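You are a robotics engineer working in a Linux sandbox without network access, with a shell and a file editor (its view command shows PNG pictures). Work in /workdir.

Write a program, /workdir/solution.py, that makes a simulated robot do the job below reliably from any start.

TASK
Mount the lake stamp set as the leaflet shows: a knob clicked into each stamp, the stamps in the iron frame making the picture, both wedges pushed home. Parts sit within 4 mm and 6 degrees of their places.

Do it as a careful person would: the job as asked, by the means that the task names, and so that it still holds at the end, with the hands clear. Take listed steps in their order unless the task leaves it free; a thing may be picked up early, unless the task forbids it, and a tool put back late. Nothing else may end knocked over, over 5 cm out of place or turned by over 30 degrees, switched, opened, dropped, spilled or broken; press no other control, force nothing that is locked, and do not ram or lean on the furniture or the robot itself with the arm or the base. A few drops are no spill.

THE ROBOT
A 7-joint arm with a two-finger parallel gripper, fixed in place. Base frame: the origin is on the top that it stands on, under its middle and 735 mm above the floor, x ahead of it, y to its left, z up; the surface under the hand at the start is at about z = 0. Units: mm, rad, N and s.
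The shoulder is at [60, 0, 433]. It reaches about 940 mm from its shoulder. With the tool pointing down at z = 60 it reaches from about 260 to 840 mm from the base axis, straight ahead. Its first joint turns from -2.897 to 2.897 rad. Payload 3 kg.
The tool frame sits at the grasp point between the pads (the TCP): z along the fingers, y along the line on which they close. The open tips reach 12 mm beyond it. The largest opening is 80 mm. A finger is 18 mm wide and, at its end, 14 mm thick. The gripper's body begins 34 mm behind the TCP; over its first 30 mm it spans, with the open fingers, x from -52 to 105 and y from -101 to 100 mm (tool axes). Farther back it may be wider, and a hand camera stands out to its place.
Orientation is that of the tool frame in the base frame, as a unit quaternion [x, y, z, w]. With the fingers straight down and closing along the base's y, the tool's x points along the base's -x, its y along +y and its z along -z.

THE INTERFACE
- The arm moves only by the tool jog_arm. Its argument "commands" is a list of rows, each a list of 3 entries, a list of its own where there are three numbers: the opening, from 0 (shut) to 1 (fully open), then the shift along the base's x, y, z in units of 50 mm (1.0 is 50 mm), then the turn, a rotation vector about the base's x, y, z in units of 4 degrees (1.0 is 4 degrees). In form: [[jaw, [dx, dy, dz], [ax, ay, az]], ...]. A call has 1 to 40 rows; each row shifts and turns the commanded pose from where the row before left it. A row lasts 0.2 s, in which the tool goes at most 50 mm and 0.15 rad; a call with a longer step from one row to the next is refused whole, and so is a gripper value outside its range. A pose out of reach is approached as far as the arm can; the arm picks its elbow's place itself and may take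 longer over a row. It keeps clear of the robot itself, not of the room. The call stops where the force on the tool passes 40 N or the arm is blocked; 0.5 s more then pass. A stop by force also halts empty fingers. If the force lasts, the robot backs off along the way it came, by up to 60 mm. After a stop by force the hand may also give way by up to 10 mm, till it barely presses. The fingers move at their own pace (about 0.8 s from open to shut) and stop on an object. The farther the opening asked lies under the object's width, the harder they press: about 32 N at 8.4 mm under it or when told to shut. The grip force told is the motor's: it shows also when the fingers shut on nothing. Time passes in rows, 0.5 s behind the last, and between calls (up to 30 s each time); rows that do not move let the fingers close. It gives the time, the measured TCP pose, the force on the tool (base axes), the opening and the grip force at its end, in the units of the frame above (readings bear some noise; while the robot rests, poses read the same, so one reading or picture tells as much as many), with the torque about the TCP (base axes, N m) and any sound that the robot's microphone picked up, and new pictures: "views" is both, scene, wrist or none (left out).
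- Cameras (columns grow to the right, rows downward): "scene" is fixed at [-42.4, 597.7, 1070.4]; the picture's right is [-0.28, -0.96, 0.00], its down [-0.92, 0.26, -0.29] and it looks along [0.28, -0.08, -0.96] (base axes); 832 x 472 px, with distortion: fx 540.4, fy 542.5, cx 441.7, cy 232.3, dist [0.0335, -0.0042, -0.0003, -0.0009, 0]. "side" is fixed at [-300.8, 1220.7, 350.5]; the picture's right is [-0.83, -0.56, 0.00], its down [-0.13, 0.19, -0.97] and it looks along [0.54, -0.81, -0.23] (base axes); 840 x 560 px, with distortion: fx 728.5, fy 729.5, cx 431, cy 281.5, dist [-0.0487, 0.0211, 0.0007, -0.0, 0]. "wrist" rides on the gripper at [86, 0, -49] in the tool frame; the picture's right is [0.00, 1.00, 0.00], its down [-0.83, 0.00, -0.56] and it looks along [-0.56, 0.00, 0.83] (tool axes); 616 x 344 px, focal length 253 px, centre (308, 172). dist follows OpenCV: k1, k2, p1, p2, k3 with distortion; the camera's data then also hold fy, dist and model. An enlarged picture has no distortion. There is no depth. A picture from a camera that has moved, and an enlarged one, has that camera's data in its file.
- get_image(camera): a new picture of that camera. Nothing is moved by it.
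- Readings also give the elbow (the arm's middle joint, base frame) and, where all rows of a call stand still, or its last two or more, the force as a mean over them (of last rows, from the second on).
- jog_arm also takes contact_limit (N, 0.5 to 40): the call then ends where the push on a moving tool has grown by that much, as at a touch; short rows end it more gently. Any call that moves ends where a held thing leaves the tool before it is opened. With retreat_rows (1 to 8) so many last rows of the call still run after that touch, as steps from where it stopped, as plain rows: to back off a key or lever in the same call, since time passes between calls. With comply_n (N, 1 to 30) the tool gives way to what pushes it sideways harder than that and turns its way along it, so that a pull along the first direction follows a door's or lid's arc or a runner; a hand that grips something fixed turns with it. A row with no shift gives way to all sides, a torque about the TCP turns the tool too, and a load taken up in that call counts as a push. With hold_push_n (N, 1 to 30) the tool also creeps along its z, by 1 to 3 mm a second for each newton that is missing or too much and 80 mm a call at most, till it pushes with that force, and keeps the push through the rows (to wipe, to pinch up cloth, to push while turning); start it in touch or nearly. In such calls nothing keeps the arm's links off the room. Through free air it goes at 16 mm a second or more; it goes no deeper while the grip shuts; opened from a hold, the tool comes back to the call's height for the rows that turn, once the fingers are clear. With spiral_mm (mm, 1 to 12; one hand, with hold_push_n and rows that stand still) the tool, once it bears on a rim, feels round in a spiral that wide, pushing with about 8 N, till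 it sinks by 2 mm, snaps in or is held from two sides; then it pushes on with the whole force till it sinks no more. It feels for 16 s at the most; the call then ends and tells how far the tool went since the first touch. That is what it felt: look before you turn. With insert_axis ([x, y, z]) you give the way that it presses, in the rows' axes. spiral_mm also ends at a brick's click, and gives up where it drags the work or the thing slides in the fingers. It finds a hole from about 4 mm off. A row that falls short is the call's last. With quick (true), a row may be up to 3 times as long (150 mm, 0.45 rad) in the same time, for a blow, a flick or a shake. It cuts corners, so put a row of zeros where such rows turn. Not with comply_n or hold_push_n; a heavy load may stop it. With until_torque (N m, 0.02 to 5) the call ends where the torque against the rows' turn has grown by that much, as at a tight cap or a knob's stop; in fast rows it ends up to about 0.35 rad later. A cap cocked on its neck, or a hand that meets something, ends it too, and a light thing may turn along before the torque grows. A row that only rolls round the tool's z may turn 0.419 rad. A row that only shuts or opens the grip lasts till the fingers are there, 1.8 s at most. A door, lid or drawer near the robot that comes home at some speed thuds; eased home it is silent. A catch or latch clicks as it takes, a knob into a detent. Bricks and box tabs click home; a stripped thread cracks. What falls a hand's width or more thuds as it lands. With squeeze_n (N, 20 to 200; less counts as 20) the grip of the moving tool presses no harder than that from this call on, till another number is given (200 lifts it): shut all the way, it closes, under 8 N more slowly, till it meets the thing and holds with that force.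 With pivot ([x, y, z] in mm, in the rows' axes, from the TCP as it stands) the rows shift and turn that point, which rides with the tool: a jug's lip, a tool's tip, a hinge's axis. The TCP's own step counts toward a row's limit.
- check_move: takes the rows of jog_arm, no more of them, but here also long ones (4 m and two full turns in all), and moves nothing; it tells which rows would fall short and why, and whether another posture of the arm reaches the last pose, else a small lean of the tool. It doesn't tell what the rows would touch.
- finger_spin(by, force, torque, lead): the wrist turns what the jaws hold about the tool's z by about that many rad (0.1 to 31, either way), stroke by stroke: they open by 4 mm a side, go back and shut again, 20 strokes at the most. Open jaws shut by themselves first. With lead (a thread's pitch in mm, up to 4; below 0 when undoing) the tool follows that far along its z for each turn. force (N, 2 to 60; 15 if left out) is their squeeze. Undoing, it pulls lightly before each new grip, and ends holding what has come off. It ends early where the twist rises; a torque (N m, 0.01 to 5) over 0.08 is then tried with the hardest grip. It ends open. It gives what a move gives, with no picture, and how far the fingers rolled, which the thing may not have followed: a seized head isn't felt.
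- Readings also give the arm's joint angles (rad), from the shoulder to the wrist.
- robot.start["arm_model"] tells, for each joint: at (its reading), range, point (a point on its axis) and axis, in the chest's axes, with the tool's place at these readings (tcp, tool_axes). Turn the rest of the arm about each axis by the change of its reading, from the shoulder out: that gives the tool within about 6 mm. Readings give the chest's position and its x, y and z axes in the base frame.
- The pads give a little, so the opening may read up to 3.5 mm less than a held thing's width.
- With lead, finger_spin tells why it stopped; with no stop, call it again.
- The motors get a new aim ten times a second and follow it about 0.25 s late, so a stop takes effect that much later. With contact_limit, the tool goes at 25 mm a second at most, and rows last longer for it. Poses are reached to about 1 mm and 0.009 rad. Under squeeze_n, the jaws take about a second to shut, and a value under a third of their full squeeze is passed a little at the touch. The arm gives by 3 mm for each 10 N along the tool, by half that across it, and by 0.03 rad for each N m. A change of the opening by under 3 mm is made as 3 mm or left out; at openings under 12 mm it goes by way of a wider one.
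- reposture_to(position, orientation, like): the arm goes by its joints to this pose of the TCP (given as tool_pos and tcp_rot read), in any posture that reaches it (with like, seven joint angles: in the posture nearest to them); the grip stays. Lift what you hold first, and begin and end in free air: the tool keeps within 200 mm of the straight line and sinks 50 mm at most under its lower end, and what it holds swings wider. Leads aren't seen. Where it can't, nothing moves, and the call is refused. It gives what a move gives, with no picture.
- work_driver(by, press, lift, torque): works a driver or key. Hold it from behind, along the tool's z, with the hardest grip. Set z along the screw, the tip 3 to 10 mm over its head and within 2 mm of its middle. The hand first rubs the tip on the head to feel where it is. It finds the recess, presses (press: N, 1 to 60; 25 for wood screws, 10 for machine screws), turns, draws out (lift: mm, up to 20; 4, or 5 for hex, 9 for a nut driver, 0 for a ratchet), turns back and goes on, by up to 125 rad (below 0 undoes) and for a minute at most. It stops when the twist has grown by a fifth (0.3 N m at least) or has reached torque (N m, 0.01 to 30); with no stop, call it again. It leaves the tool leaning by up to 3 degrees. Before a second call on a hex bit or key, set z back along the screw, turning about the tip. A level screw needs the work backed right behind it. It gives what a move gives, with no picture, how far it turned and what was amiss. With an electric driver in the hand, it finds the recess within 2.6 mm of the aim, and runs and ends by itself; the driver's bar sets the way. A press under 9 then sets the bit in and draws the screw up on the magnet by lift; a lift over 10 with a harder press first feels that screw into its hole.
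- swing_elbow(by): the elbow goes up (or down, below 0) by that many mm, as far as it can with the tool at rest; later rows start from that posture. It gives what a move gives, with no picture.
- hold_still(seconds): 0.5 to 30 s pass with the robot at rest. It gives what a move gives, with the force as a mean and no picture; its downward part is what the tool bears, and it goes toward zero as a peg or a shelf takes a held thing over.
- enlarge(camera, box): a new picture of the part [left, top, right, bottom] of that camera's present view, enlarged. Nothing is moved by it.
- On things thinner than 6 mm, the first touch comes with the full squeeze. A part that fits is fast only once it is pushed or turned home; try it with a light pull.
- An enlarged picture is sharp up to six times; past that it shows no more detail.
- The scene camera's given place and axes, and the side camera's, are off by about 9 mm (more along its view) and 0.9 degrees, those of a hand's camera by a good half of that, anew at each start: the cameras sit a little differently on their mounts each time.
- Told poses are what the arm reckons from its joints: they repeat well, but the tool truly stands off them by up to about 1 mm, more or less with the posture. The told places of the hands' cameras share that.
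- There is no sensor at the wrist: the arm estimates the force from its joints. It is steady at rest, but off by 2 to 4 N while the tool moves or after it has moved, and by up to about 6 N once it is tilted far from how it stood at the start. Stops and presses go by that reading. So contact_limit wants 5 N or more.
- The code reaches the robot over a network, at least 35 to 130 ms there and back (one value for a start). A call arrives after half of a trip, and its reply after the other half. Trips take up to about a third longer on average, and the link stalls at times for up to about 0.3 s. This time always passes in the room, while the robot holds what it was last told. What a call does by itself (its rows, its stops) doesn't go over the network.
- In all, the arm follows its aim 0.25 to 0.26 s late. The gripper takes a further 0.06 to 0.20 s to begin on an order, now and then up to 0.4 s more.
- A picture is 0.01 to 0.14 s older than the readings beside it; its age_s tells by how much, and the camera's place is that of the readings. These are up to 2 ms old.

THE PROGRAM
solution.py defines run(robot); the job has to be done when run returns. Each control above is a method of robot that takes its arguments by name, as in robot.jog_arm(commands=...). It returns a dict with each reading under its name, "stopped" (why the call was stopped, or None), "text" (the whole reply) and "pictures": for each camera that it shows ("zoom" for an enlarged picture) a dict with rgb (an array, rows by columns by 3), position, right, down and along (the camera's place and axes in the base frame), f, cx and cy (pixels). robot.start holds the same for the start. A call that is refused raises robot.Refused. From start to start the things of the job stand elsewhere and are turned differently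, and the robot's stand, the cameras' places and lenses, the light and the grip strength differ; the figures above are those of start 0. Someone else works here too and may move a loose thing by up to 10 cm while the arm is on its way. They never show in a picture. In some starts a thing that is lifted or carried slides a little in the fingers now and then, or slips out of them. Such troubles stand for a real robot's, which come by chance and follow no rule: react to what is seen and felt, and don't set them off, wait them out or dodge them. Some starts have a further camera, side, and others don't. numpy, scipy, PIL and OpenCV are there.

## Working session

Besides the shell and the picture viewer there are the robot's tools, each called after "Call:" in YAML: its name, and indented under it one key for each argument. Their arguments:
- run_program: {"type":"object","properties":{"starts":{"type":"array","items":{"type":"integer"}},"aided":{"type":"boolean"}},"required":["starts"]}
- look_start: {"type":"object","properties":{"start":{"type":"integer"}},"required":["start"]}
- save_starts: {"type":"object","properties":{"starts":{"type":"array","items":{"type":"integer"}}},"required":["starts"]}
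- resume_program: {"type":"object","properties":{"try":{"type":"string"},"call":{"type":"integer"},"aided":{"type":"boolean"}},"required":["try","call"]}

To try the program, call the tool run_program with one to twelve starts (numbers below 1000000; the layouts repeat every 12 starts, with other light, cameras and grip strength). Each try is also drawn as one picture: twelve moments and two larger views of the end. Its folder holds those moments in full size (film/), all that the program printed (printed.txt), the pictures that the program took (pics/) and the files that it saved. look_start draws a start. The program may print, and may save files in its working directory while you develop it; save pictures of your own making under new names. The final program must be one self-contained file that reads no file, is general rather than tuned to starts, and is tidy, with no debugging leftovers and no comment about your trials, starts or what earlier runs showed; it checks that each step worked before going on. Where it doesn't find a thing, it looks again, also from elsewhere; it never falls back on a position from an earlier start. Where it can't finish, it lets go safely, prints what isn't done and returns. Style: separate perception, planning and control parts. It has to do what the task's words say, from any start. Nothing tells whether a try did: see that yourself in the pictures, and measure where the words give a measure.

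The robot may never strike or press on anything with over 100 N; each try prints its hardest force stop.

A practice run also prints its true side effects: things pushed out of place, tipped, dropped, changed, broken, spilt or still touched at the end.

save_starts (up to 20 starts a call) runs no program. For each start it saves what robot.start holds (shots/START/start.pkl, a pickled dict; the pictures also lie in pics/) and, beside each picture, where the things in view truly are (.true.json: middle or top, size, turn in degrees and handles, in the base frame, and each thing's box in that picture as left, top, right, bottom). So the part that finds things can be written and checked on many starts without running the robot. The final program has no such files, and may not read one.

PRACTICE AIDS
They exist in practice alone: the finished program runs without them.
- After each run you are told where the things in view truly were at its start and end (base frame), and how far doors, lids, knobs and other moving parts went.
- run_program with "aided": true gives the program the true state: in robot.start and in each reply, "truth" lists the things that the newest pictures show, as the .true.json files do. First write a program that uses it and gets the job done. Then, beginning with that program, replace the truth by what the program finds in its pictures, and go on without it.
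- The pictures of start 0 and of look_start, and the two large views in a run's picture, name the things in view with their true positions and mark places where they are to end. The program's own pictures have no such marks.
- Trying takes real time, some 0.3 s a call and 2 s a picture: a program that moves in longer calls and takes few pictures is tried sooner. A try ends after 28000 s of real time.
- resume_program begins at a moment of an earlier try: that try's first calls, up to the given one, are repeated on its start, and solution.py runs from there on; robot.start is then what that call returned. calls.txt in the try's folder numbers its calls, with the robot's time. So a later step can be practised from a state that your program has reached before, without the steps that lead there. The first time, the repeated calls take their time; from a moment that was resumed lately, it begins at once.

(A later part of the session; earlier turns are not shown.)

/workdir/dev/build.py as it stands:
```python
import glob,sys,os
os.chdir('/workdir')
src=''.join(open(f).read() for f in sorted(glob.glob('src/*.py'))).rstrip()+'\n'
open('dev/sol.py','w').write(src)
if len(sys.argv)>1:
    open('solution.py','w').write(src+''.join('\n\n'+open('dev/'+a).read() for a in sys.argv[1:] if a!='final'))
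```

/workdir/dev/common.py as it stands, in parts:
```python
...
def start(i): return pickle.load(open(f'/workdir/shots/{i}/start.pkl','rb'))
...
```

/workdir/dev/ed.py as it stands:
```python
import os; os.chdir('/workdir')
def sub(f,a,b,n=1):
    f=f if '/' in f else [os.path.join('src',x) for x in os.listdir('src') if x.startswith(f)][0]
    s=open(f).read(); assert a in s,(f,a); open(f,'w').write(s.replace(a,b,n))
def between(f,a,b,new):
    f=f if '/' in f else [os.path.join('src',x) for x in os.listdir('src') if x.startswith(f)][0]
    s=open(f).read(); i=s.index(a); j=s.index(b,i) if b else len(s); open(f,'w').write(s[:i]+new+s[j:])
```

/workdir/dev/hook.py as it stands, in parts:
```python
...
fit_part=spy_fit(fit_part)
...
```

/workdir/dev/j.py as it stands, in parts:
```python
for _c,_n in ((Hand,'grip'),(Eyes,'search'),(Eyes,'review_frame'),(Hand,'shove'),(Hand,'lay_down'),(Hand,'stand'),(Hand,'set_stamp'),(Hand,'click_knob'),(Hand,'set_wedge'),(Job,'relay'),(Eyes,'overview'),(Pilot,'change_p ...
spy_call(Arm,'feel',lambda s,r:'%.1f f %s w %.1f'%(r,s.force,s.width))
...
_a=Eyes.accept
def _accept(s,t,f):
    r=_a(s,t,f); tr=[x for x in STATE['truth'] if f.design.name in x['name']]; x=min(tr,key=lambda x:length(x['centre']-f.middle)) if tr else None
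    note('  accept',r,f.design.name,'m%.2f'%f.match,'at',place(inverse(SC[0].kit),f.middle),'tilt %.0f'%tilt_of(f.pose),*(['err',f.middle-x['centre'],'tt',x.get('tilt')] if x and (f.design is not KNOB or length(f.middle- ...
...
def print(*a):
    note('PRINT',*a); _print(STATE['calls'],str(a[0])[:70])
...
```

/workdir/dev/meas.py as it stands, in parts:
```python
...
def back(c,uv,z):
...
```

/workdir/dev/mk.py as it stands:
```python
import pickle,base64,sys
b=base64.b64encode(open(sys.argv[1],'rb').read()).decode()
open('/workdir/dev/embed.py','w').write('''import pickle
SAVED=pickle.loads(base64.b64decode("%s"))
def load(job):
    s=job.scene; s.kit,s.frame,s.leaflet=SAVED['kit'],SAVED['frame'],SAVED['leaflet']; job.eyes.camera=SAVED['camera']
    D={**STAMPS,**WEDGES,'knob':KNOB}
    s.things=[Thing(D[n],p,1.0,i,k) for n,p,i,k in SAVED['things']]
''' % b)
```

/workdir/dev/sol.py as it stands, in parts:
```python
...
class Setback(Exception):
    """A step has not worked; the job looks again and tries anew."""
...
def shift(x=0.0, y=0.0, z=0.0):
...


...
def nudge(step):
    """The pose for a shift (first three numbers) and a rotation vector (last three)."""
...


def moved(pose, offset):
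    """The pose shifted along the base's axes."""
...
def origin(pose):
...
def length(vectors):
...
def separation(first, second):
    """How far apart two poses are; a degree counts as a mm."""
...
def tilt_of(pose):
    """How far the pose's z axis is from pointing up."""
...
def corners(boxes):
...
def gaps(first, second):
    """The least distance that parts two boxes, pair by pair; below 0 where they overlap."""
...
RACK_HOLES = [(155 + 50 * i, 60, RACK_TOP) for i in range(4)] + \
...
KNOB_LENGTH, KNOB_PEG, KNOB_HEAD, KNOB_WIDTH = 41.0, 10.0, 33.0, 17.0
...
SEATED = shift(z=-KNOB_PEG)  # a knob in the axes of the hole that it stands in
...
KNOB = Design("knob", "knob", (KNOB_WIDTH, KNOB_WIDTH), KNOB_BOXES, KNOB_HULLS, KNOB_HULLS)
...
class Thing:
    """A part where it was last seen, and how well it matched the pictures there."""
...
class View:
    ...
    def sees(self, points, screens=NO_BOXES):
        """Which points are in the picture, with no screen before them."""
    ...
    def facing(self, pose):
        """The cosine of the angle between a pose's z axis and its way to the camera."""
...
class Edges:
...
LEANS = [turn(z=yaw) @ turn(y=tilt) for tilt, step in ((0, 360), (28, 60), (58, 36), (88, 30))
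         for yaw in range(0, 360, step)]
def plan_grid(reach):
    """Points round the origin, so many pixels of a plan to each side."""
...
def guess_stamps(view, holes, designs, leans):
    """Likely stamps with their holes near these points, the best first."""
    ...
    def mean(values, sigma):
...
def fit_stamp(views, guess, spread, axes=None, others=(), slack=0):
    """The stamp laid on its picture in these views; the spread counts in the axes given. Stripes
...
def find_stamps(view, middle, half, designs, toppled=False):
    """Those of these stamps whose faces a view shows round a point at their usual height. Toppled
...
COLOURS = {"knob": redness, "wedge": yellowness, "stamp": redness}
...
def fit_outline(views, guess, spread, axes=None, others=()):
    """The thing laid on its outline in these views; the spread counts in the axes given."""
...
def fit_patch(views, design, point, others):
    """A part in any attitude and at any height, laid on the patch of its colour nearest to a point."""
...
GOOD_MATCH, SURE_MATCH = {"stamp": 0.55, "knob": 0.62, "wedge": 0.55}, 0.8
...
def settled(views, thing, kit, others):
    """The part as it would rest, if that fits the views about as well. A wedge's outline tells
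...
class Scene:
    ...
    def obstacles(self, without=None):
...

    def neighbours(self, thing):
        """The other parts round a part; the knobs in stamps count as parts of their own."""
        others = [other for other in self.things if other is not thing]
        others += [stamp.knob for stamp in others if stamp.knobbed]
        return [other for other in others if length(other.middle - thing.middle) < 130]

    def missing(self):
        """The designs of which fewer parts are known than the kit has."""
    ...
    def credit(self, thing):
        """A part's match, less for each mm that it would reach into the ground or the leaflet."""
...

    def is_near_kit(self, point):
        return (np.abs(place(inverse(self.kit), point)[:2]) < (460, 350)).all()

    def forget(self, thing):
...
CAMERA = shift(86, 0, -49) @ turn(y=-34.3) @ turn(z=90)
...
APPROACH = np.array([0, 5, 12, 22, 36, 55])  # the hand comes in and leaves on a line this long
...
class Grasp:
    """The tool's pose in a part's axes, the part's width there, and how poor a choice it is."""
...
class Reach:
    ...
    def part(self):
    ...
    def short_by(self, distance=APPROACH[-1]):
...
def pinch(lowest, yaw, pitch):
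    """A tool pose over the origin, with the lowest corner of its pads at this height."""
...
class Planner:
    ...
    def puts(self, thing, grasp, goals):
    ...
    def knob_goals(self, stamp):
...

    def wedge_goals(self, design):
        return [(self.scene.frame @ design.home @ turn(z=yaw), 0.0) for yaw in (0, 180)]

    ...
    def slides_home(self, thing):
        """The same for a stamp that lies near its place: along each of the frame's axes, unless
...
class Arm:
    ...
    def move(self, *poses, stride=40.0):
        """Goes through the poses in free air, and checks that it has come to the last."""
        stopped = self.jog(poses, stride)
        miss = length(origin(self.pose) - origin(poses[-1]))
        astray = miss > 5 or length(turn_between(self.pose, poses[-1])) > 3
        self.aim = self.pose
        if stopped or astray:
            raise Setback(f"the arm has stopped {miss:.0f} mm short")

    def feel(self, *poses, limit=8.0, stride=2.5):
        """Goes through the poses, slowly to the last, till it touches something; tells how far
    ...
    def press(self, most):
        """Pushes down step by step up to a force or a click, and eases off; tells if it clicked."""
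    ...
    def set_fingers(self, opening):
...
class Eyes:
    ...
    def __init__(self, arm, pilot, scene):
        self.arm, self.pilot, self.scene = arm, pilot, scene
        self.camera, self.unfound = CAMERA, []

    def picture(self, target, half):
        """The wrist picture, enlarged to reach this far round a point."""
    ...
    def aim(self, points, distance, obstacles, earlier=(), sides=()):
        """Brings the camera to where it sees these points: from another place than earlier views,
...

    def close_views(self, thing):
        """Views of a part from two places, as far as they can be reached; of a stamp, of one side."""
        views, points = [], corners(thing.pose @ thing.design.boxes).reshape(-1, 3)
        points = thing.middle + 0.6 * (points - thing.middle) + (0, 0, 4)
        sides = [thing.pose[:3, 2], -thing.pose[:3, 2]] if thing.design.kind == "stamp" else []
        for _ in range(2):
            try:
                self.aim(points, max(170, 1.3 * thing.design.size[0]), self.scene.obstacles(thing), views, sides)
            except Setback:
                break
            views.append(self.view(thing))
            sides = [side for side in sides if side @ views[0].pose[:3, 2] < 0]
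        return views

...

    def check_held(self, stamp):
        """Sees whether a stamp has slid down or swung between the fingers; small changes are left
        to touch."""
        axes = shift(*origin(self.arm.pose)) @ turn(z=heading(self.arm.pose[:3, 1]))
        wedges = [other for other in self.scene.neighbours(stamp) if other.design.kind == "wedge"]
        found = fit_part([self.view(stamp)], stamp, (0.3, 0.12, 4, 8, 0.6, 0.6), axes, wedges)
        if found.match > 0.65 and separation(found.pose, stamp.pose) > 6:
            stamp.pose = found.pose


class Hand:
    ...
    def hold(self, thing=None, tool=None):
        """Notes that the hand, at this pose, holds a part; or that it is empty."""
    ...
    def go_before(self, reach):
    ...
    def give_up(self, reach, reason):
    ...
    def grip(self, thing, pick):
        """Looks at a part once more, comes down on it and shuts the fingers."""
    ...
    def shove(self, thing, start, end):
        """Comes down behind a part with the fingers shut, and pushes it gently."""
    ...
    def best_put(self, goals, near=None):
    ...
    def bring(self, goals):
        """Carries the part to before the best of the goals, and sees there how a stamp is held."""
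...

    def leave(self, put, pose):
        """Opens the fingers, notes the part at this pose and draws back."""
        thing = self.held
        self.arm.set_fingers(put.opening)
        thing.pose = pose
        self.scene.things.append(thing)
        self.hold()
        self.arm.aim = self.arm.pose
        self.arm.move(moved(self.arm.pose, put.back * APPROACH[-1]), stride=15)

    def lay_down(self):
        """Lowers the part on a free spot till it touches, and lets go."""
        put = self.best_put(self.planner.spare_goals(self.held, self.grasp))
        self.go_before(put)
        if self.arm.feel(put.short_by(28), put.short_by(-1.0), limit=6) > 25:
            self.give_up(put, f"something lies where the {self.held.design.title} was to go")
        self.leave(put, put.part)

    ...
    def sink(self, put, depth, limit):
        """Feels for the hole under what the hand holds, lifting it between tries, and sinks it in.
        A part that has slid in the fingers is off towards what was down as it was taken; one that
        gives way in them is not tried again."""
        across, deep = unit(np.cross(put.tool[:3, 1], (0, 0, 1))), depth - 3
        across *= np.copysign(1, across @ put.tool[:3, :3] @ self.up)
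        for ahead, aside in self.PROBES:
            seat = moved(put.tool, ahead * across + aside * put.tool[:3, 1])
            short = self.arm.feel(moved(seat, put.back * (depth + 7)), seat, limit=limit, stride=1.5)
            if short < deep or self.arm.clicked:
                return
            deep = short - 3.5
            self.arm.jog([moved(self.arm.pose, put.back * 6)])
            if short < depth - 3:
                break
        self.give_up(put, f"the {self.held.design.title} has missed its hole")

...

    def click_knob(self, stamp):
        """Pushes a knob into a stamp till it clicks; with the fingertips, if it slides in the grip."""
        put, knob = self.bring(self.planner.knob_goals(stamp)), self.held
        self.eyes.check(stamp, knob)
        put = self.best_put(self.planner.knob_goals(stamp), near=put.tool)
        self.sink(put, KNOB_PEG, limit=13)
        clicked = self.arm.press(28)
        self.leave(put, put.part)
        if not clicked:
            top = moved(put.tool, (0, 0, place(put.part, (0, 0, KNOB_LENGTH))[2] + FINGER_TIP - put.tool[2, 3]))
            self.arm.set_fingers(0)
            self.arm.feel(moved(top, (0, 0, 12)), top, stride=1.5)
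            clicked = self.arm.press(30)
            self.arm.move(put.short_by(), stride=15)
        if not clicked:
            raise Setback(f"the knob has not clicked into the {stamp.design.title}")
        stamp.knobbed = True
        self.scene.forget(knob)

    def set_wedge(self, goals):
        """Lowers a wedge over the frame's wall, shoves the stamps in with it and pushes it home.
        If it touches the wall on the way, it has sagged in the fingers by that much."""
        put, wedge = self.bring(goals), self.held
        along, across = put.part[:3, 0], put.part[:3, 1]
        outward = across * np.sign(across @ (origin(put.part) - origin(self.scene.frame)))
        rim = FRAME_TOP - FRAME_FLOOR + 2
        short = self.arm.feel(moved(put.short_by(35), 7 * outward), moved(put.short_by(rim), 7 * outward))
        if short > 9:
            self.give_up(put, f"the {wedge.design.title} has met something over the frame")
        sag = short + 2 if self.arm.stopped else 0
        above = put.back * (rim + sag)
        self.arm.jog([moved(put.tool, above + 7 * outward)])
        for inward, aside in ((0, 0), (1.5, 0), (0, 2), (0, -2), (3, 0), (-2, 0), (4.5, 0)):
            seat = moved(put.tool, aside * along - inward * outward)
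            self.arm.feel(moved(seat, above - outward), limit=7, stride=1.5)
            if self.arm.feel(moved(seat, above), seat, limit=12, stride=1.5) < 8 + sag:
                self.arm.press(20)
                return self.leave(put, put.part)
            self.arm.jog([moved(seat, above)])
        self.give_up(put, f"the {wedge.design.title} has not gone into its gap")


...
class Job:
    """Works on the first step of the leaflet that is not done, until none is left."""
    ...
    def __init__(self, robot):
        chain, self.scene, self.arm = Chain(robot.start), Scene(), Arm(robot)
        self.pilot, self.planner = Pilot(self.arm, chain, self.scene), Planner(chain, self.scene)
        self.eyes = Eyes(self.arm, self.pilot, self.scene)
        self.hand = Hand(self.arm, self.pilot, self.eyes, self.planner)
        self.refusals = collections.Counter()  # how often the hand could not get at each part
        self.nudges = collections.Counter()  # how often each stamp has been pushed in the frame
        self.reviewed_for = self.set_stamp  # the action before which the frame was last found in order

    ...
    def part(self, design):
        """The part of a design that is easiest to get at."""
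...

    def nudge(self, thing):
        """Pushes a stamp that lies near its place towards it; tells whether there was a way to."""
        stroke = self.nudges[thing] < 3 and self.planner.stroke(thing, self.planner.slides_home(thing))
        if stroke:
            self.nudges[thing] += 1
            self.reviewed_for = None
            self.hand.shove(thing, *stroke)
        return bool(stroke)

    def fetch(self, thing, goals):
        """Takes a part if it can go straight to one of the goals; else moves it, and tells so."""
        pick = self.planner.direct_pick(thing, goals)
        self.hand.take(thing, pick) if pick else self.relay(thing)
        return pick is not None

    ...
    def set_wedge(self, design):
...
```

```bash
cd /workdir/dev; cat > _e.py <<'E'
from ed import *
sub('60','astray = miss > 5 or','astray = miss > 8 or')
# scene
sub('30','''    def neighbours(self, thing):''','''    def empty_stamps(self):
        return [thing for thing in self.things if thing.design.kind == "stamp" and not thing.knobbed]

    def seats(self):
        """Knobs as they would stand in the racks and in the stamps that have none."""
        racked = [Thing(KNOB, self.kit @ shift(*hole) @ SEATED) for hole in RACK_HOLES]
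        return racked + [stamp.knob for stamp in self.empty_stamps()]

    def stamp_under(self, thing):
        """The stamp in whose hole a part stands, if it is such a knob."""
        stamps = self.empty_stamps() if thing.design is KNOB and tilt_of(thing.pose) < 25 else []
        return next((stamp for stamp in stamps if length(stamp.knob.middle - thing.middle) < 8), None)

    def neighbours(self, thing):''')
sub('30','''    def is_near_kit(self, point):''','''    def is_credible(self, thing, lenience=0.0):
        return self.credit(thing) > GOOD_MATCH[thing.design.kind] - lenience

    def is_near_kit(self, point):''')
# eyes
sub('64','''        self.camera, self.unfound = CAMERA, []
''','''        self.camera, self.unfound = CAMERA, []
        self.doubted = np.zeros(3)  # where the last look before a grip has failed
''')
between('64','    def close_views(self, thing):','    def check_held(','''    def close_views(self, thing, sides):
        """Views of a part from two places, as far as they can be reached, and from one of these sides."""
        views, points = [], corners(thing.pose @ thing.design.boxes).reshape(-1, 3)
        points = thing.middle + 0.6 * (points - thing.middle) + (0, 0, 4)
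        for _ in range(2):
            try:
                self.aim(points, max(170, 1.3 * thing.design.size[0]), self.scene.obstacles(thing), views, sides)
            except Setback:
                break
            views.append(self.view(thing))
            sides = [side for side in sides if side @ views[0].pose[:3, 2] < 0]
        return views

    def inspect(self, thing):
        """Measures a part from close by; a stamp on its edge from its other side too, if need be."""
        sides = [thing.pose[:3, 2], -thing.pose[:3, 2]] if thing.design.kind == "stamp" else []
        views = self.close_views(thing, sides)
        found = self.best_fit(views, thing)
        if views and sides and abs(tilt_of(thing.pose) - 90) < 45 and not self.scene.is_credible(found):
            unseen = [side for side in sides if side @ views[0].pose[:3, 2] > 0]
            found = self.best_fit(self.close_views(thing, unseen), thing)
        self.accept(thing, found)

    def best_fit(self, views, thing):
        if not views:
            return replace(thing, match=0.0)
        scene, others = self.scene, self.scene.neighbours(thing)
        found = fit_part(views, thing, (6, 6, 4, 12, 12, 12), shift(*thing.middle), others)
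        if scene.credit(found) < SURE_MATCH:
            found = max([found, *self.other_fits(views, thing, others)], key=scene.credit)
        return settled(views, found, scene.kit, others)

    def other_fits(self, views, thing, others):
        """What else the views may show: the part in another attitude, or for red a missing part."""
        if thing.knobbed:
            guesses = guess_stamps(views[0], origin(thing.pose) + 3 * plan_grid(5), [thing.design], LEANS[:1])
        elif thing.design.kind == "stamp" and views[0].facing(thing.pose) > 0:
            guesses = find_stamps(views[0], origin(thing.pose), 45, [thing.design], toppled=True)
        else:
            colour = COLOURS[thing.design.kind]
            designs = {thing.design, *[design for design in self.scene.missing() if COLOURS[design.kind] is colour]}
            seats = [seat for seat in self.scene.seats() if KNOB in designs and length(seat.middle - thing.middle) < 60]
            return [fit_patch(views, design, thing.middle, others) for design in designs] + \\
                [fit_outline(views, seat, (2, 2, 2, 2, 2, 1), others=others) for seat in seats]
        return [fit_stamp(views, replace(thing, pose=guess.pose), (6, 6, 6, 12, 12, 12), None, others)
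                for guess in guesses[:1]]

    def accept(self, thing, found):
        """Takes over what a close look has found of a part; one that isn't there is forgotten."""
        thing.inspected = True
        if self.scene.is_credible(found):
            thing.design, thing.pose = found.design, found.pose
        elif not thing.knobbed:
            self.scene.forget(thing)
            self.scene.mirages.append(thing)

    def check(self, thing, held=None):
        """Measures a part once more, at the height and tilt known, if the hand's camera sees it.
        Of a knob or a wedge that stands up, one view from above tells only large moves. A part that
        was doubted, and then found in the same place, is left to touch."""
        view, others = self.view(thing), self.scene.neighbours(thing) + [held] * (held is not None)
        points = thing.middle + 0.6 * (np.concatenate(thing.hulls) - thing.middle) + (0, 0, 3)
        edge_on = thing.design.kind == "stamp" and abs(view.facing(thing.pose)) < 0.4
        if edge_on or held is None and view.sees(points, self.scene.obstacles(thing)).mean() < 0.6:
            return
        found = fit_part([view], thing, (3, 3, 0.1, 0.15, 0.15, 4), shift(*thing.middle), others)
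        doubt = {"stamp": 0, "knob": 3.5, "wedge": 6}[thing.design.kind] * (tilt_of(thing.pose) < 20)
        if self.scene.is_credible(found, lenience=0.1):
            thing.pose = found.pose if length(found.middle - thing.middle) > doubt else thing.pose
        elif length(thing.middle - self.doubted) > 5:
            thing.inspected, self.doubted = False, thing.middle
            raise Setback(f"the {thing.design.title} is not where it was")

''')
# planner
sub('44','''    def wedge_goals(self, design):''','''    def knob_press(self, stamp, knob, near):
        """Where the shut fingers touch the top of a knob that is home in a stamp, if they can."""
        presses = self.puts(knob, Grasp(pinch(KNOB_LENGTH, 0, 0), 0, 0), self.knob_goals(stamp))
        return min(presses, key=lambda press: press.cost + separation(press.tool, near) / 10, default=None)

    def wedge_goals(self, design):''')
# hand
between('66','    def leave(self, put, pose):','    def lay_down(','''    def release(self, put):
        """Opens the fingers and draws back."""
        self.arm.set_fingers(put.opening)
        self.hold()
        self.arm.aim = self.arm.pose
        self.arm.move(moved(self.arm.pose, put.back * APPROACH[-1]), stride=15)

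    def leave(self, put, pose):
        """Notes the part at this pose, and lets go of it."""
        self.held.pose = pose
        self.scene.things.append(self.held)
        self.release(put)

''')
sub('66','''            if short < depth - 3:
                break''','''            if not depth - 3 < short < depth + 12:
                break''')
between('66','    def click_knob(self, stamp):','    def set_wedge(','''    def click_knob(self, stamp):
        """Pushes a knob into a stamp till it clicks; with the fingertips, if it slides in the grip."""
        put, knob = self.bring(self.planner.knob_goals(stamp)), self.held
        self.eyes.check(stamp, knob)
        put = self.best_put(self.planner.knob_goals(stamp), near=put.tool)
        self.sink(put, KNOB_PEG, limit=13)
        stamp.knobbed = self.arm.press(28)
        if stamp.knobbed:
            return self.release(put)
        self.leave(put, put.part)
        self.press_knob(stamp, knob)

    def press_knob(self, stamp, knob):
        """Presses on a knob that stands in a stamp. It is home if it clicks, or bears the push at its full depth."""
        press, knob.inspected = self.planner.knob_press(stamp, knob, self.arm.pose), False
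        if press is None:
            raise Setback(f"the fingers cannot press on the knob in the {stamp.design.title}")
        self.arm.set_fingers(0)
        self.go_before(press)
        self.arm.feel(press.short_by(12), press.tool, stride=1.5)
        stamp.knobbed = self.arm.press(30) or abs(self.arm.pose[2, 3] - press.tool[2, 3]) < 2
        if not stamp.knobbed:
            self.give_up(press, f"the knob has not clicked into the {stamp.design.title}")
        self.scene.forget(knob)
        self.arm.move(press.short_by(), stride=15)

''')
# job
sub('80','how often each stamp has been pushed in the frame','how often each part has been pushed in the frame')
between('80','    def nudge(self, thing):','    def fetch(','''    def nudge(self, thing):
        """Pushes a part that is nearly in its place the rest of the way; tells whether it could try."""
        if self.nudges[thing] >= 3:
            return False
        stamp, stroke = self.scene.stamp_under(thing), self.planner.stroke(thing, self.planner.slides_home(thing))
        if stamp or stroke:
            self.nudges[thing] += 1
            self.reviewed_for = None
            self.hand.press_knob(stamp, thing) if stamp else self.hand.shove(thing, *stroke)
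        return bool(stamp or stroke)

''')
sub('dev/j.py',"r=_a(s,t,f); tr=","_a(s,t,f); r=s.scene.is_credible(f); tr=")
sub('dev/j.py',"(Hand,'click_knob'),","(Hand,'click_knob'),(Hand,'press_knob'),")
E
python3 _e.py; python3 build.py; awk 'length>118' /workdir/src/*.py; cat hook.py; grep -n GOOD_MATCH /workdir/src/*.py | cut -c1-160
```

```text
            seats = [seat for seat in self.scene.seats() if KNOB in designs and length(seat.middle - thing.middle) < 60]
import pickle,time,builtins
np.set_printoptions(precision=1,suppress=True,linewidth=200)
LOG=[]; OUT=[]; STATE={'t':0,'truth':[],'calls':0}
def note(*a):
    OUT.append('%4d %6.1f '%(STATE['calls'],STATE['t'])+' '.join(str(x) for x in a))
class Spy:
    def __init__(s,r): s._r=r; s.start=r.start; s.Refused=r.Refused
    def __getattr__(s,n):
        f=getattr(s._r,n)
        def g(**k):
            t0=time.time(); r=f(**k); STATE['calls']+=1; STATE['w_'+n]=STATE.get('w_'+n,0)+time.time()-t0
            if isinstance(r,dict):
                STATE['t']=r.get('t',STATE['t'])
                if r.get('truth') and r.get('pictures'): STATE['truth']=r['truth']
                if r.get('stopped') or r.get('heard'): note('  !',n,str(r.get('stopped'))[:50],'heard',r.get('heard'),'f',r.get('ft_force'),'w',r.get('gripper_width'),'at',place(inverse(SC[0].kit),r['tool_pos']) if SC[0].kit is not None else '')
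            return r
        return g
def spy_fit(f):
    def g(views,guess,spread,axes=None,others=()):
        kind=guess.design.kind
        r=f(views,guess,spread,axes,others); import sys
        who=sys._getframe(1).f_code.co_name; tr=[t for t in STATE['truth'] if guess.design.name in t['name']]
        t=min(tr,key=lambda t:length(t['centre']-r.middle)) if tr else None
        ok=t is not None and (kind!='knob' or length(t['centre']-r.middle)<12)
        note('  fit',who,guess.design.name,'m%.2f'%r.match,'at',place(inverse(SC[0].kit),r.middle),'tilt %.1f'%tilt_of(r.pose),'moved',r.middle-guess.middle,'%.1f'%length(turn_between(guess.pose,r.pose)),*(['err',r.middle-t['centre'],'tt',t.get('tilt')] if ok else []),*(['SLIDE',(t['centre']-guess.middle)@axes[:3,:3]] if ok and who=='check_held' else []),'#%d'%len(LOG))
        LOG.append(dict(who=who,name=guess.design.name,guess=guess.pose,pose=r.pose,match=r.match,spread=spread,axes=axes,others=[(o.design.name,o.pose) for o in others],truth=t,
            views=[dict(jpg=cv2.imencode('.jpg',v.rgb.astype('u1'),[1,95,cv2.IMWRITE_JPEG_SAMPLING_FACTOR,cv2.IMWRITE_JPEG_SAMPLING_FACTOR_444])[1],pose=v.pose,screens=v.screens.astype('f4'),f=v.focus[0],cx=v.centre[0]+.5,cy=v.centre[1]+.5) for v in views]))
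        return r
    return g
fit_part=spy_fit(fit_part)
SC=[]
_si=Scene.__init__
def _init(s): _si(s); SC.append(s)
Scene.__init__=_init
EY=[]
_ei=Eyes.__init__
def _einit(s,*a): _ei(s,*a); EY.append(s)
Eyes.__init__=_einit
def dump_scene(name='scene.pkl'):
    s=SC[0]; pickle.dump(dict(camera=EY[0].camera,calls=STATE['calls'],kit=s.kit,frame=s.frame,leaflet=s.leaflet,things=[(t.design.name,t.pose,t.inspected,t.knobbed) for t in s.things]),open(name,'wb'))
def spy_call(cls,n,show=None):
    f=getattr(cls,n)
    def g(s,*a,**k):
        note(n,*[x.design.name if isinstance(x,Thing) else x.name if isinstance(x,Design) else 'cost %.1f open %.1f tilt %.0f'%(x.cost,x.opening,180-tilt_of(x.tool)) if isinstance(x,Reach) else '' for x in a])
        try: r=f(s,*a,**k)
        except Setback as e: note('  SETBACK in',n,e); raise
        if show: note('  ',n,'->',show(s,r))
        return r
    setattr(cls,n,g)
T0=time.time()
def finish():
    note('wall',round(time.time()-T0),'cpu',round(time.process_time()),{k:round(v) for k,v in STATE.items() if k[:2]=='w_'})
    dump_scene('end.pkl'); pickle.dump(LOG,open('fits.pkl','wb')); open('notes.txt','w').write('\n'.join(OUT)+'\n')
/workdir/src/24_outlines.py:187:GOOD_MATCH, SURE_MATCH = {"stamp": 0.55, "knob": 0.62, "wedge": 0.55}, 0.8
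/workdir/src/30_scene.py:63:        return self.credit(thing) > GOOD_MATCH[thing.design.kind] - lenience
/workdir/src/64_eyes.py:100:            thing.inspected = found.match > GOOD_MATCH[thing.design.kind] and separation(found.pose, thing.pose) < 2.5
```

```bash
cd /workdir/dev; cat > _e.py <<'E'
from ed import *
sub('64','''            seats = [seat for seat in self.scene.seats() if KNOB in designs and length(seat.middle - thing.middle) < 60]
''','''            seats = self.scene.seats(thing.middle) if KNOB in designs else []
''')
sub('30','''    def seats(self):
        """Knobs as they would stand in the racks and in the stamps that have none."""
        racked = [Thing(KNOB, self.kit @ shift(*hole) @ SEATED) for hole in RACK_HOLES]
        return racked + [stamp.knob for stamp in self.empty_stamps()]
''','''    def seats(self, point):
        """Knobs as they would stand near a point: in the racks, and in the stamps that have none."""
        knobs = [Thing(KNOB, self.kit @ shift(*hole) @ SEATED) for hole in RACK_HOLES]
        knobs += [stamp.knob for stamp in self.empty_stamps()]
        return [knob for knob in knobs if length(knob.middle - point) < 60]
''')
E
python3 _e.py; cat > t8.py <<'E'
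STEPS=int('@STEPS@')
class T(Job):
    def __init__(s,robot):
        robot.start['pictures']['wrist']=robot.get_image(camera='wrist')['pictures']['wrist']
        super().__init__(robot); load(s); s.reviewed_for=None; s.n=0
        s.arm.opening=s.arm.width
        for t in list(s.scene.things):
            if t.design.name=='@DROP@': s.scene.forget(t)
    def attempt(s,name,action):
        s.n+=1
        if s.n>STEPS: raise KeyboardInterrupt
        return Job.attempt(s,name,action)
make=T
E
cat > rs.sh <<'E'
#!/bin/sh
# rs.sh scene.pkl steps [drop]
cd /workdir/dev; python3 mk.py $1; sed -e "s/@STEPS@/$2/" -e "s/@DROP@/$3/" t8.py > t8x.py; python3 build.py hook.py j.py embed.py t8x.py
python3 -c "import pickle;print(pickle.load(open('$1','rb'))['calls'])"
E
chmod +x rs.sh; cat build.py; ./rs.sh /workdir/runs/034_start73/scene20.pkl 3
```

```text
import glob,sys,os
os.chdir('/workdir')
src=''.join(open(f).read() for f in sorted(glob.glob('src/*.py'))).rstrip()+'\n'
open('dev/sol.py','w').write(src)
if len(sys.argv)>1:
    open('solution.py','w').write(src+''.join('\n\n'+open('dev/'+a).read() for a in sys.argv[1:] if a!='final'))
590
```

Call:
resume_program:
  try: "034_start73"
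  call: 590
  aided: true

```text
start 73: the program ran to its end; ended at 1216 s after 82 calls; force stops 0; side effects: none; picture: runs/035_start73/film.png
truly, at the start (base frame, mm): treetop stamp middle [430.0, 483.0, 16.0], turned 144.0 degrees; cloud stamp middle [124.0, 682.0, 13.0], turned -172.0 degrees; bird stamp middle [185.0, 150.0, 16.0], turned 180.0 degrees; trunk stamp middle [296.0, 241.0, 16.0], turned 150.0 degrees; hillside stamp middle [137.0, 590.0, 16.0], turned -101.0 degrees; peak stamp middle [325.0, 654.0, 16.0], turned 78.0 degrees; ripple stamp middle [270.0, 160.0, 16.0], turned 180.0 degrees; shore stamp middle [144.0, 272.0, 16.0], turned 93.0 degrees; bay stamp middle [348.0, 573.0, 16.0], turned 29.0 degrees; short wedge middle [433.0, 215.0, 39.0], turned -90.0 degrees; long wedge middle [183.0, 430.0, 39.0], turned -90.0 degrees; stamp knob middle [395.0, 690.0, 13.0], turned -60.0 degrees; stamp knob middle [314.0, 704.0, 13.0], turned -146.0 degrees; stamp knob middle [276.0, 569.0, 13.0], turned 18.0 degrees; stamp knob middle [354.0, 771.0, 12.0], turned 3.0 degrees; stamp knob middle [403.0, 626.0, 13.0], turned 120.0 degrees
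truly, at the end (base frame, mm): treetop stamp middle [350.0, 483.0, 21.0], turned -90.0 degrees; cloud stamp middle [349.0, 430.0, 21.0], turned -90.0 degrees; bird stamp middle [349.0, 383.0, 21.0], turned -90.0 degrees; trunk stamp middle [306.0, 491.0, 21.0], turned -90.0 degrees; hillside stamp middle [308.0, 429.0, 21.0], turned -91.0 degrees; peak stamp middle [306.0, 372.0, 21.0], turned -90.0 degrees; ripple stamp middle [270.0, 160.0, 16.0], turned 180.0 degrees; shore stamp middle [144.0, 272.0, 16.0], turned 93.0 degrees; bay stamp middle [348.0, 573.0, 16.0], turned 29.0 degrees; short wedge middle [433.0, 215.0, 39.0], turned -90.0 degrees; long wedge middle [183.0, 430.0, 39.0], turned -90.0 degrees; stamp knob middle [308.0, 429.0, 42.0], turned -91.0 degrees; stamp knob middle [306.0, 491.0, 42.0], turned -165.0 degrees; stamp knob middle [350.0, 483.0, 42.0], turned 15.0 degrees; stamp knob middle [354.0, 772.0, 11.0], turned 3.0 degrees; stamp knob middle [403.0, 626.0, 13.0], turned 120.0 degrees
```

```bash
cd /workdir; grep -v "   fit " runs/035_start73/notes.txt | cut -c1-150 | head -32; dev/rs.sh /workdir/runs/034_start73/scene31.pkl 3
```

```text
   1    0.0 ===== trunk knob
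   1    0.0 scene 1
   1    0.0 review_frame
   8 1074.6   follow (array([-0.1, -0.4,  0. ]), np.float64(-0.06))
   8 1074.6 scene 2
   8 1074.6 nudge? knob
   8 1074.6 press_knob trunk knob
  11 1078.8 feel  
  13 1083.9    feel -> 0.3 f [-0.2  0.3 -0.4] w 0.0
  13 1083.9 press 
  21 1092.1    press -> False z 72.8 f [-1.  -1.3  3.5]
  22 1093.7 ===== hillside knob
  22 1093.7 scene 3
  22 1093.7 review_frame
  29 1102.7   follow (array([-0.6,  0.2,  0. ]), np.float64(-0.07))
  29 1102.7 scene 4
  29 1102.7 relay knob
  29 1102.7 grip knob cost 4.3 open 19.0 tilt 0
  33 1117.8 feel  
  35 1122.8    feel -> 0.3 f [-0.2  0.   0.2] w 19.3
  36 1123.9   hold w 10.6 of 12.0
  37 1125.5 lay_down
  39 1130.8 feel  
  41 1136.0    feel -> 0.4 f [-0.2 -0.5  0.5] w 10.3
  49 1148.1   accept True knob m0.84 at [-174.7 -122.1   13.4] tilt 81 err [-0.7 -0.2  1.5] tt 81
  49 1148.1 ===== hillside knob
  49 1148.1 scene 5
  49 1148.1 grip knob cost 0.8 open 31.0 tilt 50
  53 1160.1 feel  
  55 1165.3    feel -> 0.5 f [-0.9 -1.2  0.7] w 31.5
  56 1166.7   hold w 15.6 of 17.0
  57 1168.3 stand
883
```

Call:
resume_program:
  try: "034_start73"
  call: 883
  aided: true

```text
start 73: the program ran to its end; ended at 1787 s after 86 calls; force stops 0; side effects: none; picture: runs/036_start73/film.png
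truly, at the start (base frame, mm): treetop stamp middle [430.0, 483.0, 16.0], turned 144.0 degrees; cloud stamp middle [124.0, 682.0, 13.0], turned -172.0 degrees; bird stamp middle [185.0, 150.0, 16.0], turned 180.0 degrees; trunk stamp middle [296.0, 241.0, 16.0], turned 150.0 degrees; hillside stamp middle [137.0, 590.0, 16.0], turned -101.0 degrees; peak stamp middle [325.0, 654.0, 16.0], turned 78.0 degrees; ripple stamp middle [270.0, 160.0, 16.0], turned 180.0 degrees; shore stamp middle [144.0, 272.0, 16.0], turned 93.0 degrees; bay stamp middle [348.0, 573.0, 16.0], turned 29.0 degrees; short wedge middle [433.0, 215.0, 39.0], turned -90.0 degrees; long wedge middle [183.0, 430.0, 39.0], turned -90.0 degrees; stamp knob middle [395.0, 690.0, 13.0], turned -60.0 degrees; stamp knob middle [314.0, 704.0, 13.0], turned -146.0 degrees; stamp knob middle [276.0, 569.0, 13.0], turned 18.0 degrees; stamp knob middle [354.0, 771.0, 12.0], turned 3.0 degrees; stamp knob middle [403.0, 626.0, 13.0], turned 120.0 degrees
truly, at the end (base frame, mm): treetop stamp middle [349.0, 483.0, 21.0], turned -90.0 degrees; cloud stamp middle [349.0, 430.0, 21.0], turned -90.0 degrees; bird stamp middle [349.0, 383.0, 21.0], turned -90.0 degrees; trunk stamp middle [307.0, 490.0, 21.0], turned -90.0 degrees; hillside stamp middle [307.0, 427.0, 21.0], turned -90.0 degrees; peak stamp middle [306.0, 372.0, 21.0], turned -90.0 degrees; ripple stamp middle [270.0, 160.0, 16.0], turned 180.0 degrees; shore stamp middle [144.0, 272.0, 16.0], turned 93.0 degrees; bay stamp middle [348.0, 573.0, 16.0], turned 29.0 degrees; short wedge middle [433.0, 215.0, 39.0], turned -90.0 degrees; long wedge middle [183.0, 430.0, 39.0], turned -90.0 degrees; stamp knob middle [184.0, 605.0, 13.0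], turned 30.0 degrees; stamp knob middle [307.0, 490.0, 42.0], turned -165.0 degrees; stamp knob middle [349.0, 483.0, 42.0], turned 15.0 degrees; stamp knob middle [354.0, 772.0, 11.0], turned 3.0 degrees; stamp knob middle [403.0, 626.0, 13.0], turned 120.0 degrees
12 trunk knob: the knob is not where it was
```

```bash
cd /workdir; cat runs/036_start73/notes.txt | grep -v "fit review" | cut -c1-150 | head -42; ls runs/034_start80/scene2[89].pkl; dev/rs.sh /workdir/runs/034_start80/scene29.pkl 6 shore
```

```text
   1    0.0 ===== trunk knob
   1    0.0 scene 1
   1    0.0 review_frame
   8 1652.2   follow (array([-0.2, -0.2,  0. ]), np.float64(-0.14))
   8 1652.2 scene 2
   8 1652.2 grip knob cost 0.9 open 31.0 tilt 50
  12 1664.1   fit check knob m0.00 at [-202.4  -86.3   27.1] tilt 88.4 moved [ 0.1  0.1 -0.1] 0.2 #6
  12 1664.1   SETBACK in grip the knob is not where it was
  12 1664.1 PRINT trunk knob: the knob is not where it was
  12 1664.1 ===== trunk knob
  18 1674.7   fit best_fit knob m0.00 at [-206.4  -85.     5. ] tilt 21.6 moved [  1.4   4.1 -22.2] 72.2 #7
  18 1674.7   fit settled knob m0.00 at [-202.3  -86.4   13.4] tilt 81.0 moved [ 0.  0. -0.] 0.0 #8
  18 1674.7   fit settled knob m0.00 at [-202.5  -86.3   14.5] tilt 90.0 moved [ 0.   0.2 -0. ] 0.0 #9
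  18 1674.7   accept False knob m0.00 at [-202.3  -86.4   13.4] tilt 81
  18 1674.7 search
  18 1674.7 overview  
  28 1692.0   fit best_fit knob m0.30 at [-55.7  -0.5  30.4] tilt 133.7 moved [-1.2 10.5  4.4] 47.0 err [ -3.4  -2.6 -10.5] tt 0 #10
  28 1692.0   fit settled knob m0.25 at [-72.7  -2.6  18.4] tilt 81.0 moved [-4.2 13.3  0. ] 1.9 #11
  28 1692.0   fit settled knob m0.25 at [-72.   -2.8  19.5] tilt 90.0 moved [-4.4 12.6  0. ] 0.0 #12
  28 1692.0   accept False knob m0.61 at [-59.4   1.6  39.3] tilt 1 err [-1.3  1.1 -1.6] tt 0
  28 1692.0 overview  
  38 1709.2   fit best_fit knob m0.16 at [-52.   34.3  26.5] tilt 89.3 moved [9.3 0.1 0.5] 6.1 #13
  38 1709.2   fit settled knob m0.31 at [-62.7  -3.1  18.4] tilt 81.0 moved [-4.3  2.5  0. ] 22.0 #14
  38 1709.2   fit settled knob m0.33 at [-61.4  -3.5  19.5] tilt 90.0 moved [-4.7  1.2  0. ] 23.6 #15
  38 1709.2   accept True knob m0.75 at [-60.2   1.3  40.3] tilt 5 err [-1.7  1.9 -0.6] tt 0
  38 1709.2 scene 3
  38 1709.2 review_frame
  45 1717.2   follow (array([-0.7, -0.1,  0. ]), np.float64(-0.06))
  45 1717.2 scene 4
  45 1717.2 nudge? knob
  45 1717.2 press_knob trunk knob
  48 1721.6 feel  
  50 1726.6    feel -> 1.1 f [-1.6  0.6  1.4] w 0.0
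  50 1726.6 press 
  58 1734.5    press -> False z 73.1 f [-2.3  0.3  2.7]
  59 1736.1 ===== hillside knob
  59 1736.1 scene 5
  59 1736.1 review_frame
  66 1744.2   follow (array([-0.2, -0.3,  0. ]), np.float64(-0.11))
  66 1744.2 scene 6
  66 1744.2 relay knob
  66 1744.2 grip knob cost 4.3 open 19.0 tilt 0
runs/034_start80/scene28.pkl
runs/034_start80/scene29.pkl
779
```

Call:
resume_program:
  try: "034_start80"
  call: 789
  aided: true

```text
start 80: the program ran to its end; ended at 1818 s after 167 calls; force stops 0; side effects: none; picture: runs/037_start80/film.png
truly, at the start (base frame, mm): treetop stamp middle [646.0, 253.0, 16.0], turned -18.0 degrees; cloud stamp middle [533.0, 432.0, 10.0], turned -24.0 degrees; bird stamp middle [237.0, -25.0, 16.0], turned 135.0 degrees; trunk stamp middle [375.0, -7.0, 16.0], turned -127.0 degrees; hillside stamp middle [346.0, 267.0, 10.0], turned 176.0 degrees; peak stamp middle [808.0, 275.0, 16.0], turned 38.0 degrees; ripple stamp middle [198.0, 85.0, 10.0], turned -129.0 degrees; shore stamp middle [334.0, 63.0, 16.0], turned -86.0 degrees; bay stamp middle [740.0, 259.0, 16.0], turned -124.0 degrees; short wedge middle [458.0, -154.0, 39.0], turned -135.0 degrees; long wedge middle [433.0, 175.0, 39.0], turned -135.0 degrees; stamp knob middle [705.0, 177.0, 13.0], turned 71.0 degrees; stamp knob middle [662.0, 166.0, 13.0], turned 9.0 degrees; stamp knob middle [534.0, -39.0, 13.0], turned -39.0 degrees; stamp knob middle [580.0, 203.0, 13.0], turned -56.0 degrees; stamp knob middle [850.0, 112.0, 8.0], turned 132.0 degrees
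truly, at the end (base frame, mm): treetop stamp middle [589.0, 95.0, 21.0], turned -135.0 degrees; cloud stamp middle [552.0, 58.0, 21.0], turned -135.0 degrees; bird stamp middle [519.0, 24.0, 21.0], turned -135.0 degrees; trunk stamp middle [564.0, 130.0, 21.0], turned -135.0 degrees; hillside stamp middle [520.0, 86.0, 21.0], turned -135.0 degrees; peak stamp middle [482.0, 47.0, 21.0], turned -135.0 degrees; ripple stamp middle [538.0, 158.0, 21.0], turned -135.0 degrees; shore stamp middle [497.0, 119.0, 21.0], turned -135.0 degrees; bay stamp middle [456.0, 79.0, 21.0], turned -136.0 degrees; short wedge middle [458.0, -154.0, 39.0], turned -135.0 degrees; long wedge middle [434.0, 174.0, 39.0], turned -135.0 degrees; stamp knob middle [552.0, 58.0, 42.0], turned 136.0 degrees; stamp knob middle [519.0, 24.0, 42.0], turned 44.0 degrees; stamp knob middle [534.0, -39.0, 13.0], turned -39.0 degrees; stamp knob middle [589.0, 95.0, 42.0], turned 45.0 degrees; stamp knob middle [850.0, 112.0, 8.0], turned 132.0 degrees
22 shore stamp: the shore stamp is not where it was
61 shore stamp: the shore stamp is not where it was
```

```bash
cd /workdir; cat runs/037_start80/notes.txt | grep -v -e "fit review" -e "feel  " -e scene -e follow -e "fit settled" | cut -c1-150 | head -70
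```

```text
   1    0.0 ===== shore stamp
   1    0.0 search
   1    0.0 overview  
  11 1523.2   fit best_fit knob m0.40 at [ 56.4 -81.6  17.5] tilt 120.4 moved [3.  5.  4.2] 40.0 #0
  11 1523.2   accept True shore m0.76 at [ 57.6 -72.9  21.5] tilt 90 err [ 11.7 -15.7   0.3] tt 90
  11 1523.2 review_frame
  18 1533.1 nudge? shore [ 65.8 -26.4  -9.5] [ 12.1 121.3 121.3]
  18 1533.1 relay shore
  18 1533.1 grip shore cost 8.0 open 80.0 tilt 12
  22 1542.6   fit check shore m0.17 at [ 52.3 -71.9  21.5] tilt 90.0 moved [ 4.5  3.  -0. ] 0.0 err [ 16.2 -12.7   0.3] tt 90 #9
  22 1542.6   SETBACK in grip the shore stamp is not where it was
  22 1542.6   SETBACK in relay the shore stamp is not where it was
  22 1542.6 PRINT shore stamp: the shore stamp is not where it was
  22 1542.6 ===== shore stamp
  28 1547.9   fit best_fit shore m0.16 at [ 56.9 -81.8  22.1] tilt 90.5 moved [-5.7  6.8  0.6] 1.8 err [ 5.9 -8.9  0.9] tt 90 #10
  34 1559.8   fit best_fit shore m0.35 at [ 58.2 -61.1  11.7] tilt 84.4 moved [ 8.  -8.8 -9.8] 19.5 err [ 19.7 -24.5  -9.5] tt 90 #12
  34 1559.8   accept False shore m0.35 at [ 58.2 -61.1  11.7] tilt 84 err [ 19.7 -24.5  -9.5] tt 90
  34 1559.8 search
  34 1559.8 overview  
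  44 1575.2   fit best_fit knob m0.26 at [ 57.7 -64.7  13.6] tilt 86.9 moved [ 8.5 -3.3  0.2] 27.0 #14
  44 1575.2   accept False shore m0.29 at [ 54.7 -91.7  21.5] tilt 90 err [ 0.5 -0.4  0.3] tt 90
  50 1587.7   fit best_fit shore m0.38 at [ 56.3 -77.3  15.1] tilt 141.4 moved [  1.2  -1.1 -10.9] 39.6 err [  9.6 -11.7  -6.1] tt 90 #16
  50 1587.7   accept True shore m0.69 at [ 55.9 -89.9  19.9] tilt 102 err [ 0.9 -2.5 -1.3] tt 90
  50 1587.7 review_frame
  57 1597.8 relay shore
  57 1597.8 grip shore cost 7.7 open 74.0 tilt 12
  61 1608.5   fit check shore m0.39 at [ 55.  -91.6  19.9] tilt 102.2 moved [-0.6  1.8  0. ] 0.4 err [ 0.3 -0.7 -1.3] tt 90 #25
  61 1608.5   SETBACK in grip the shore stamp is not where it was
  61 1608.5   SETBACK in relay the shore stamp is not where it was
  61 1608.5 PRINT shore stamp: the shore stamp is not where it was
  61 1608.5 ===== shore stamp
  68 1623.9   fit best_fit shore m0.87 at [ 55.2 -92.4  19.9] tilt 93.9 moved [-1.2  2.3 -0. ] 8.3 err [-0.3 -0.2 -1.3] tt 90 #26
  68 1623.9   accept True shore m0.85 at [ 55.5 -92.3  21.5] tilt 90 err [-0.5 -0.5  0.3] tt 90
  68 1623.9 review_frame
  75 1636.0 relay shore
  75 1636.0 grip shore cost 5.6 open 72.0 tilt 0
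  79 1647.4   fit check shore m0.41 at [ 53.6 -93.5  21.5] tilt 90.0 moved [0.5 2.1 0. ] 0.3 err [0.  1.6 0.3] tt 90 #35
  81 1653.0    feel -> 0.6 f [ 1.6 -0.9  0.8] w 72.0
  82 1654.7   hold w 66.9 of 67.0
  83 1656.3 lay_down
  87 1669.3    feel -> 1.2 f [ 1.4 -2.6 -1.5] w 66.9
  95 1680.5   fit best_fit shore m0.36 at [-205.4 -124.8   23. ] tilt 40.9 moved [-1.7  5.1 -0.8] 5.2 err [-0.7  3.7  7.8] tt 0 #36
  95 1680.5   accept True shore m0.96 at [-203.7 -121.1   16. ] tilt 0 err [ 0.7 -0.2  0.8] tt 0
  95 1680.5 ===== shore stamp
  95 1680.5 grip shore cost 0.8 open 80.0 tilt 0
  99 1687.1   fit check shore m0.95 at [-203.  -120.6   16. ] tilt 0.0 moved [-0.1 -0.8 -0. ] 0.2 err [ 0.6 -1.   0.8] tt 0 #38
 101 1692.4    feel -> 0.9 f [ 1.1 -0.3  0.5] w 79.9
 102 1693.8   hold w 66.8 of 67.0
 103 1695.6 set_stamp 
 106 1700.5   fit check_held shore m0.78 at [ -6.2 -37.7  86.4] tilt 1.1 moved [-0.2  0.1  0. ] 0.9 err [-0.3  0.3  0.2] tt 0 SLIDE [-0.1 -0.2 -0.2] #
 108 1705.8    feel -> 0.5 f [1.5 0.  0.5] w 66.8
 117 1718.6   fit best_fit shore m0.98 at [ -6.  -37.5  20.6] tilt 0.3 moved [ 0.3 -0.6 -0.4] 0.3 err [0.8 0.1 0.4] tt 0 #40
 117 1718.6   accept True shore m0.97 at [ -6.  -37.4  21. ] tilt 0 err [ 0.8 -0.   0.8] tt 0
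 117 1718.6 ===== bay stamp
 117 1718.6 grip bay cost 0.8 open 61.0 tilt 0
 121 1723.8   fit check bay m0.95 at [-276.1   35.4   16. ] tilt 0.0 moved [ 0.7 -0.6 -0. ] 0.1 err [ 0.5 -0.9  0.8] tt 0 #42
 123 1729.2    feel -> 0.3 f [0.2 0.2 1.6] w 60.8
 124 1731.1   hold w 46.8 of 47.0
 125 1732.7 set_stamp 
 128 1736.5   fit check_held bay m0.85 at [ 51.5 -38.5  85.3] tilt 0.5 moved [ 0.  -0.1 -0.5] 0.3 err [ 0.3 -0.9  0.1] tt 0 SLIDE [-0.3 -0.8 -0.6] #43
 130 1741.8    feel -> 0.4 f [ 0.2  1.5 -0.4] w 46.8
 139 1752.2   fit best_fit bay m0.97 at [ 51.6 -38.7  20.7] tilt 0.8 moved [-0.2  0.6 -0.3] 1.2 err [0.1 0.3 0.5] tt 0 #44
 139 1752.2   accept True bay m0.96 at [ 51.8 -38.6  21. ] tilt 0 err [0.1 0.1 0.8] tt 0
 139 1752.2 ===== ripple knob
 139 1752.2 review_frame
 146 1762.8 relay knob
 146 1762.8 grip knob cost 4.1 open 22.0 tilt 0
 150 1779.4   fit check knob m0.85 at [118.7  22.1  13.4] tilt 80.9 moved [ 0.4 -0.1 -0. ] 0.5 #55
 152 1784.7    feel -> 0.9 f [-0.2  0.2  0.5] w 22.0
 153 1785.9   hold w 10.7 of 12.0
```

```bash
cd /workdir; python3 dev/build.py hook.py j.py; rm -rf runs/01[0-1]_start*/pics runs/02[0-6]_start*/pics
```

```text
(no output)
```

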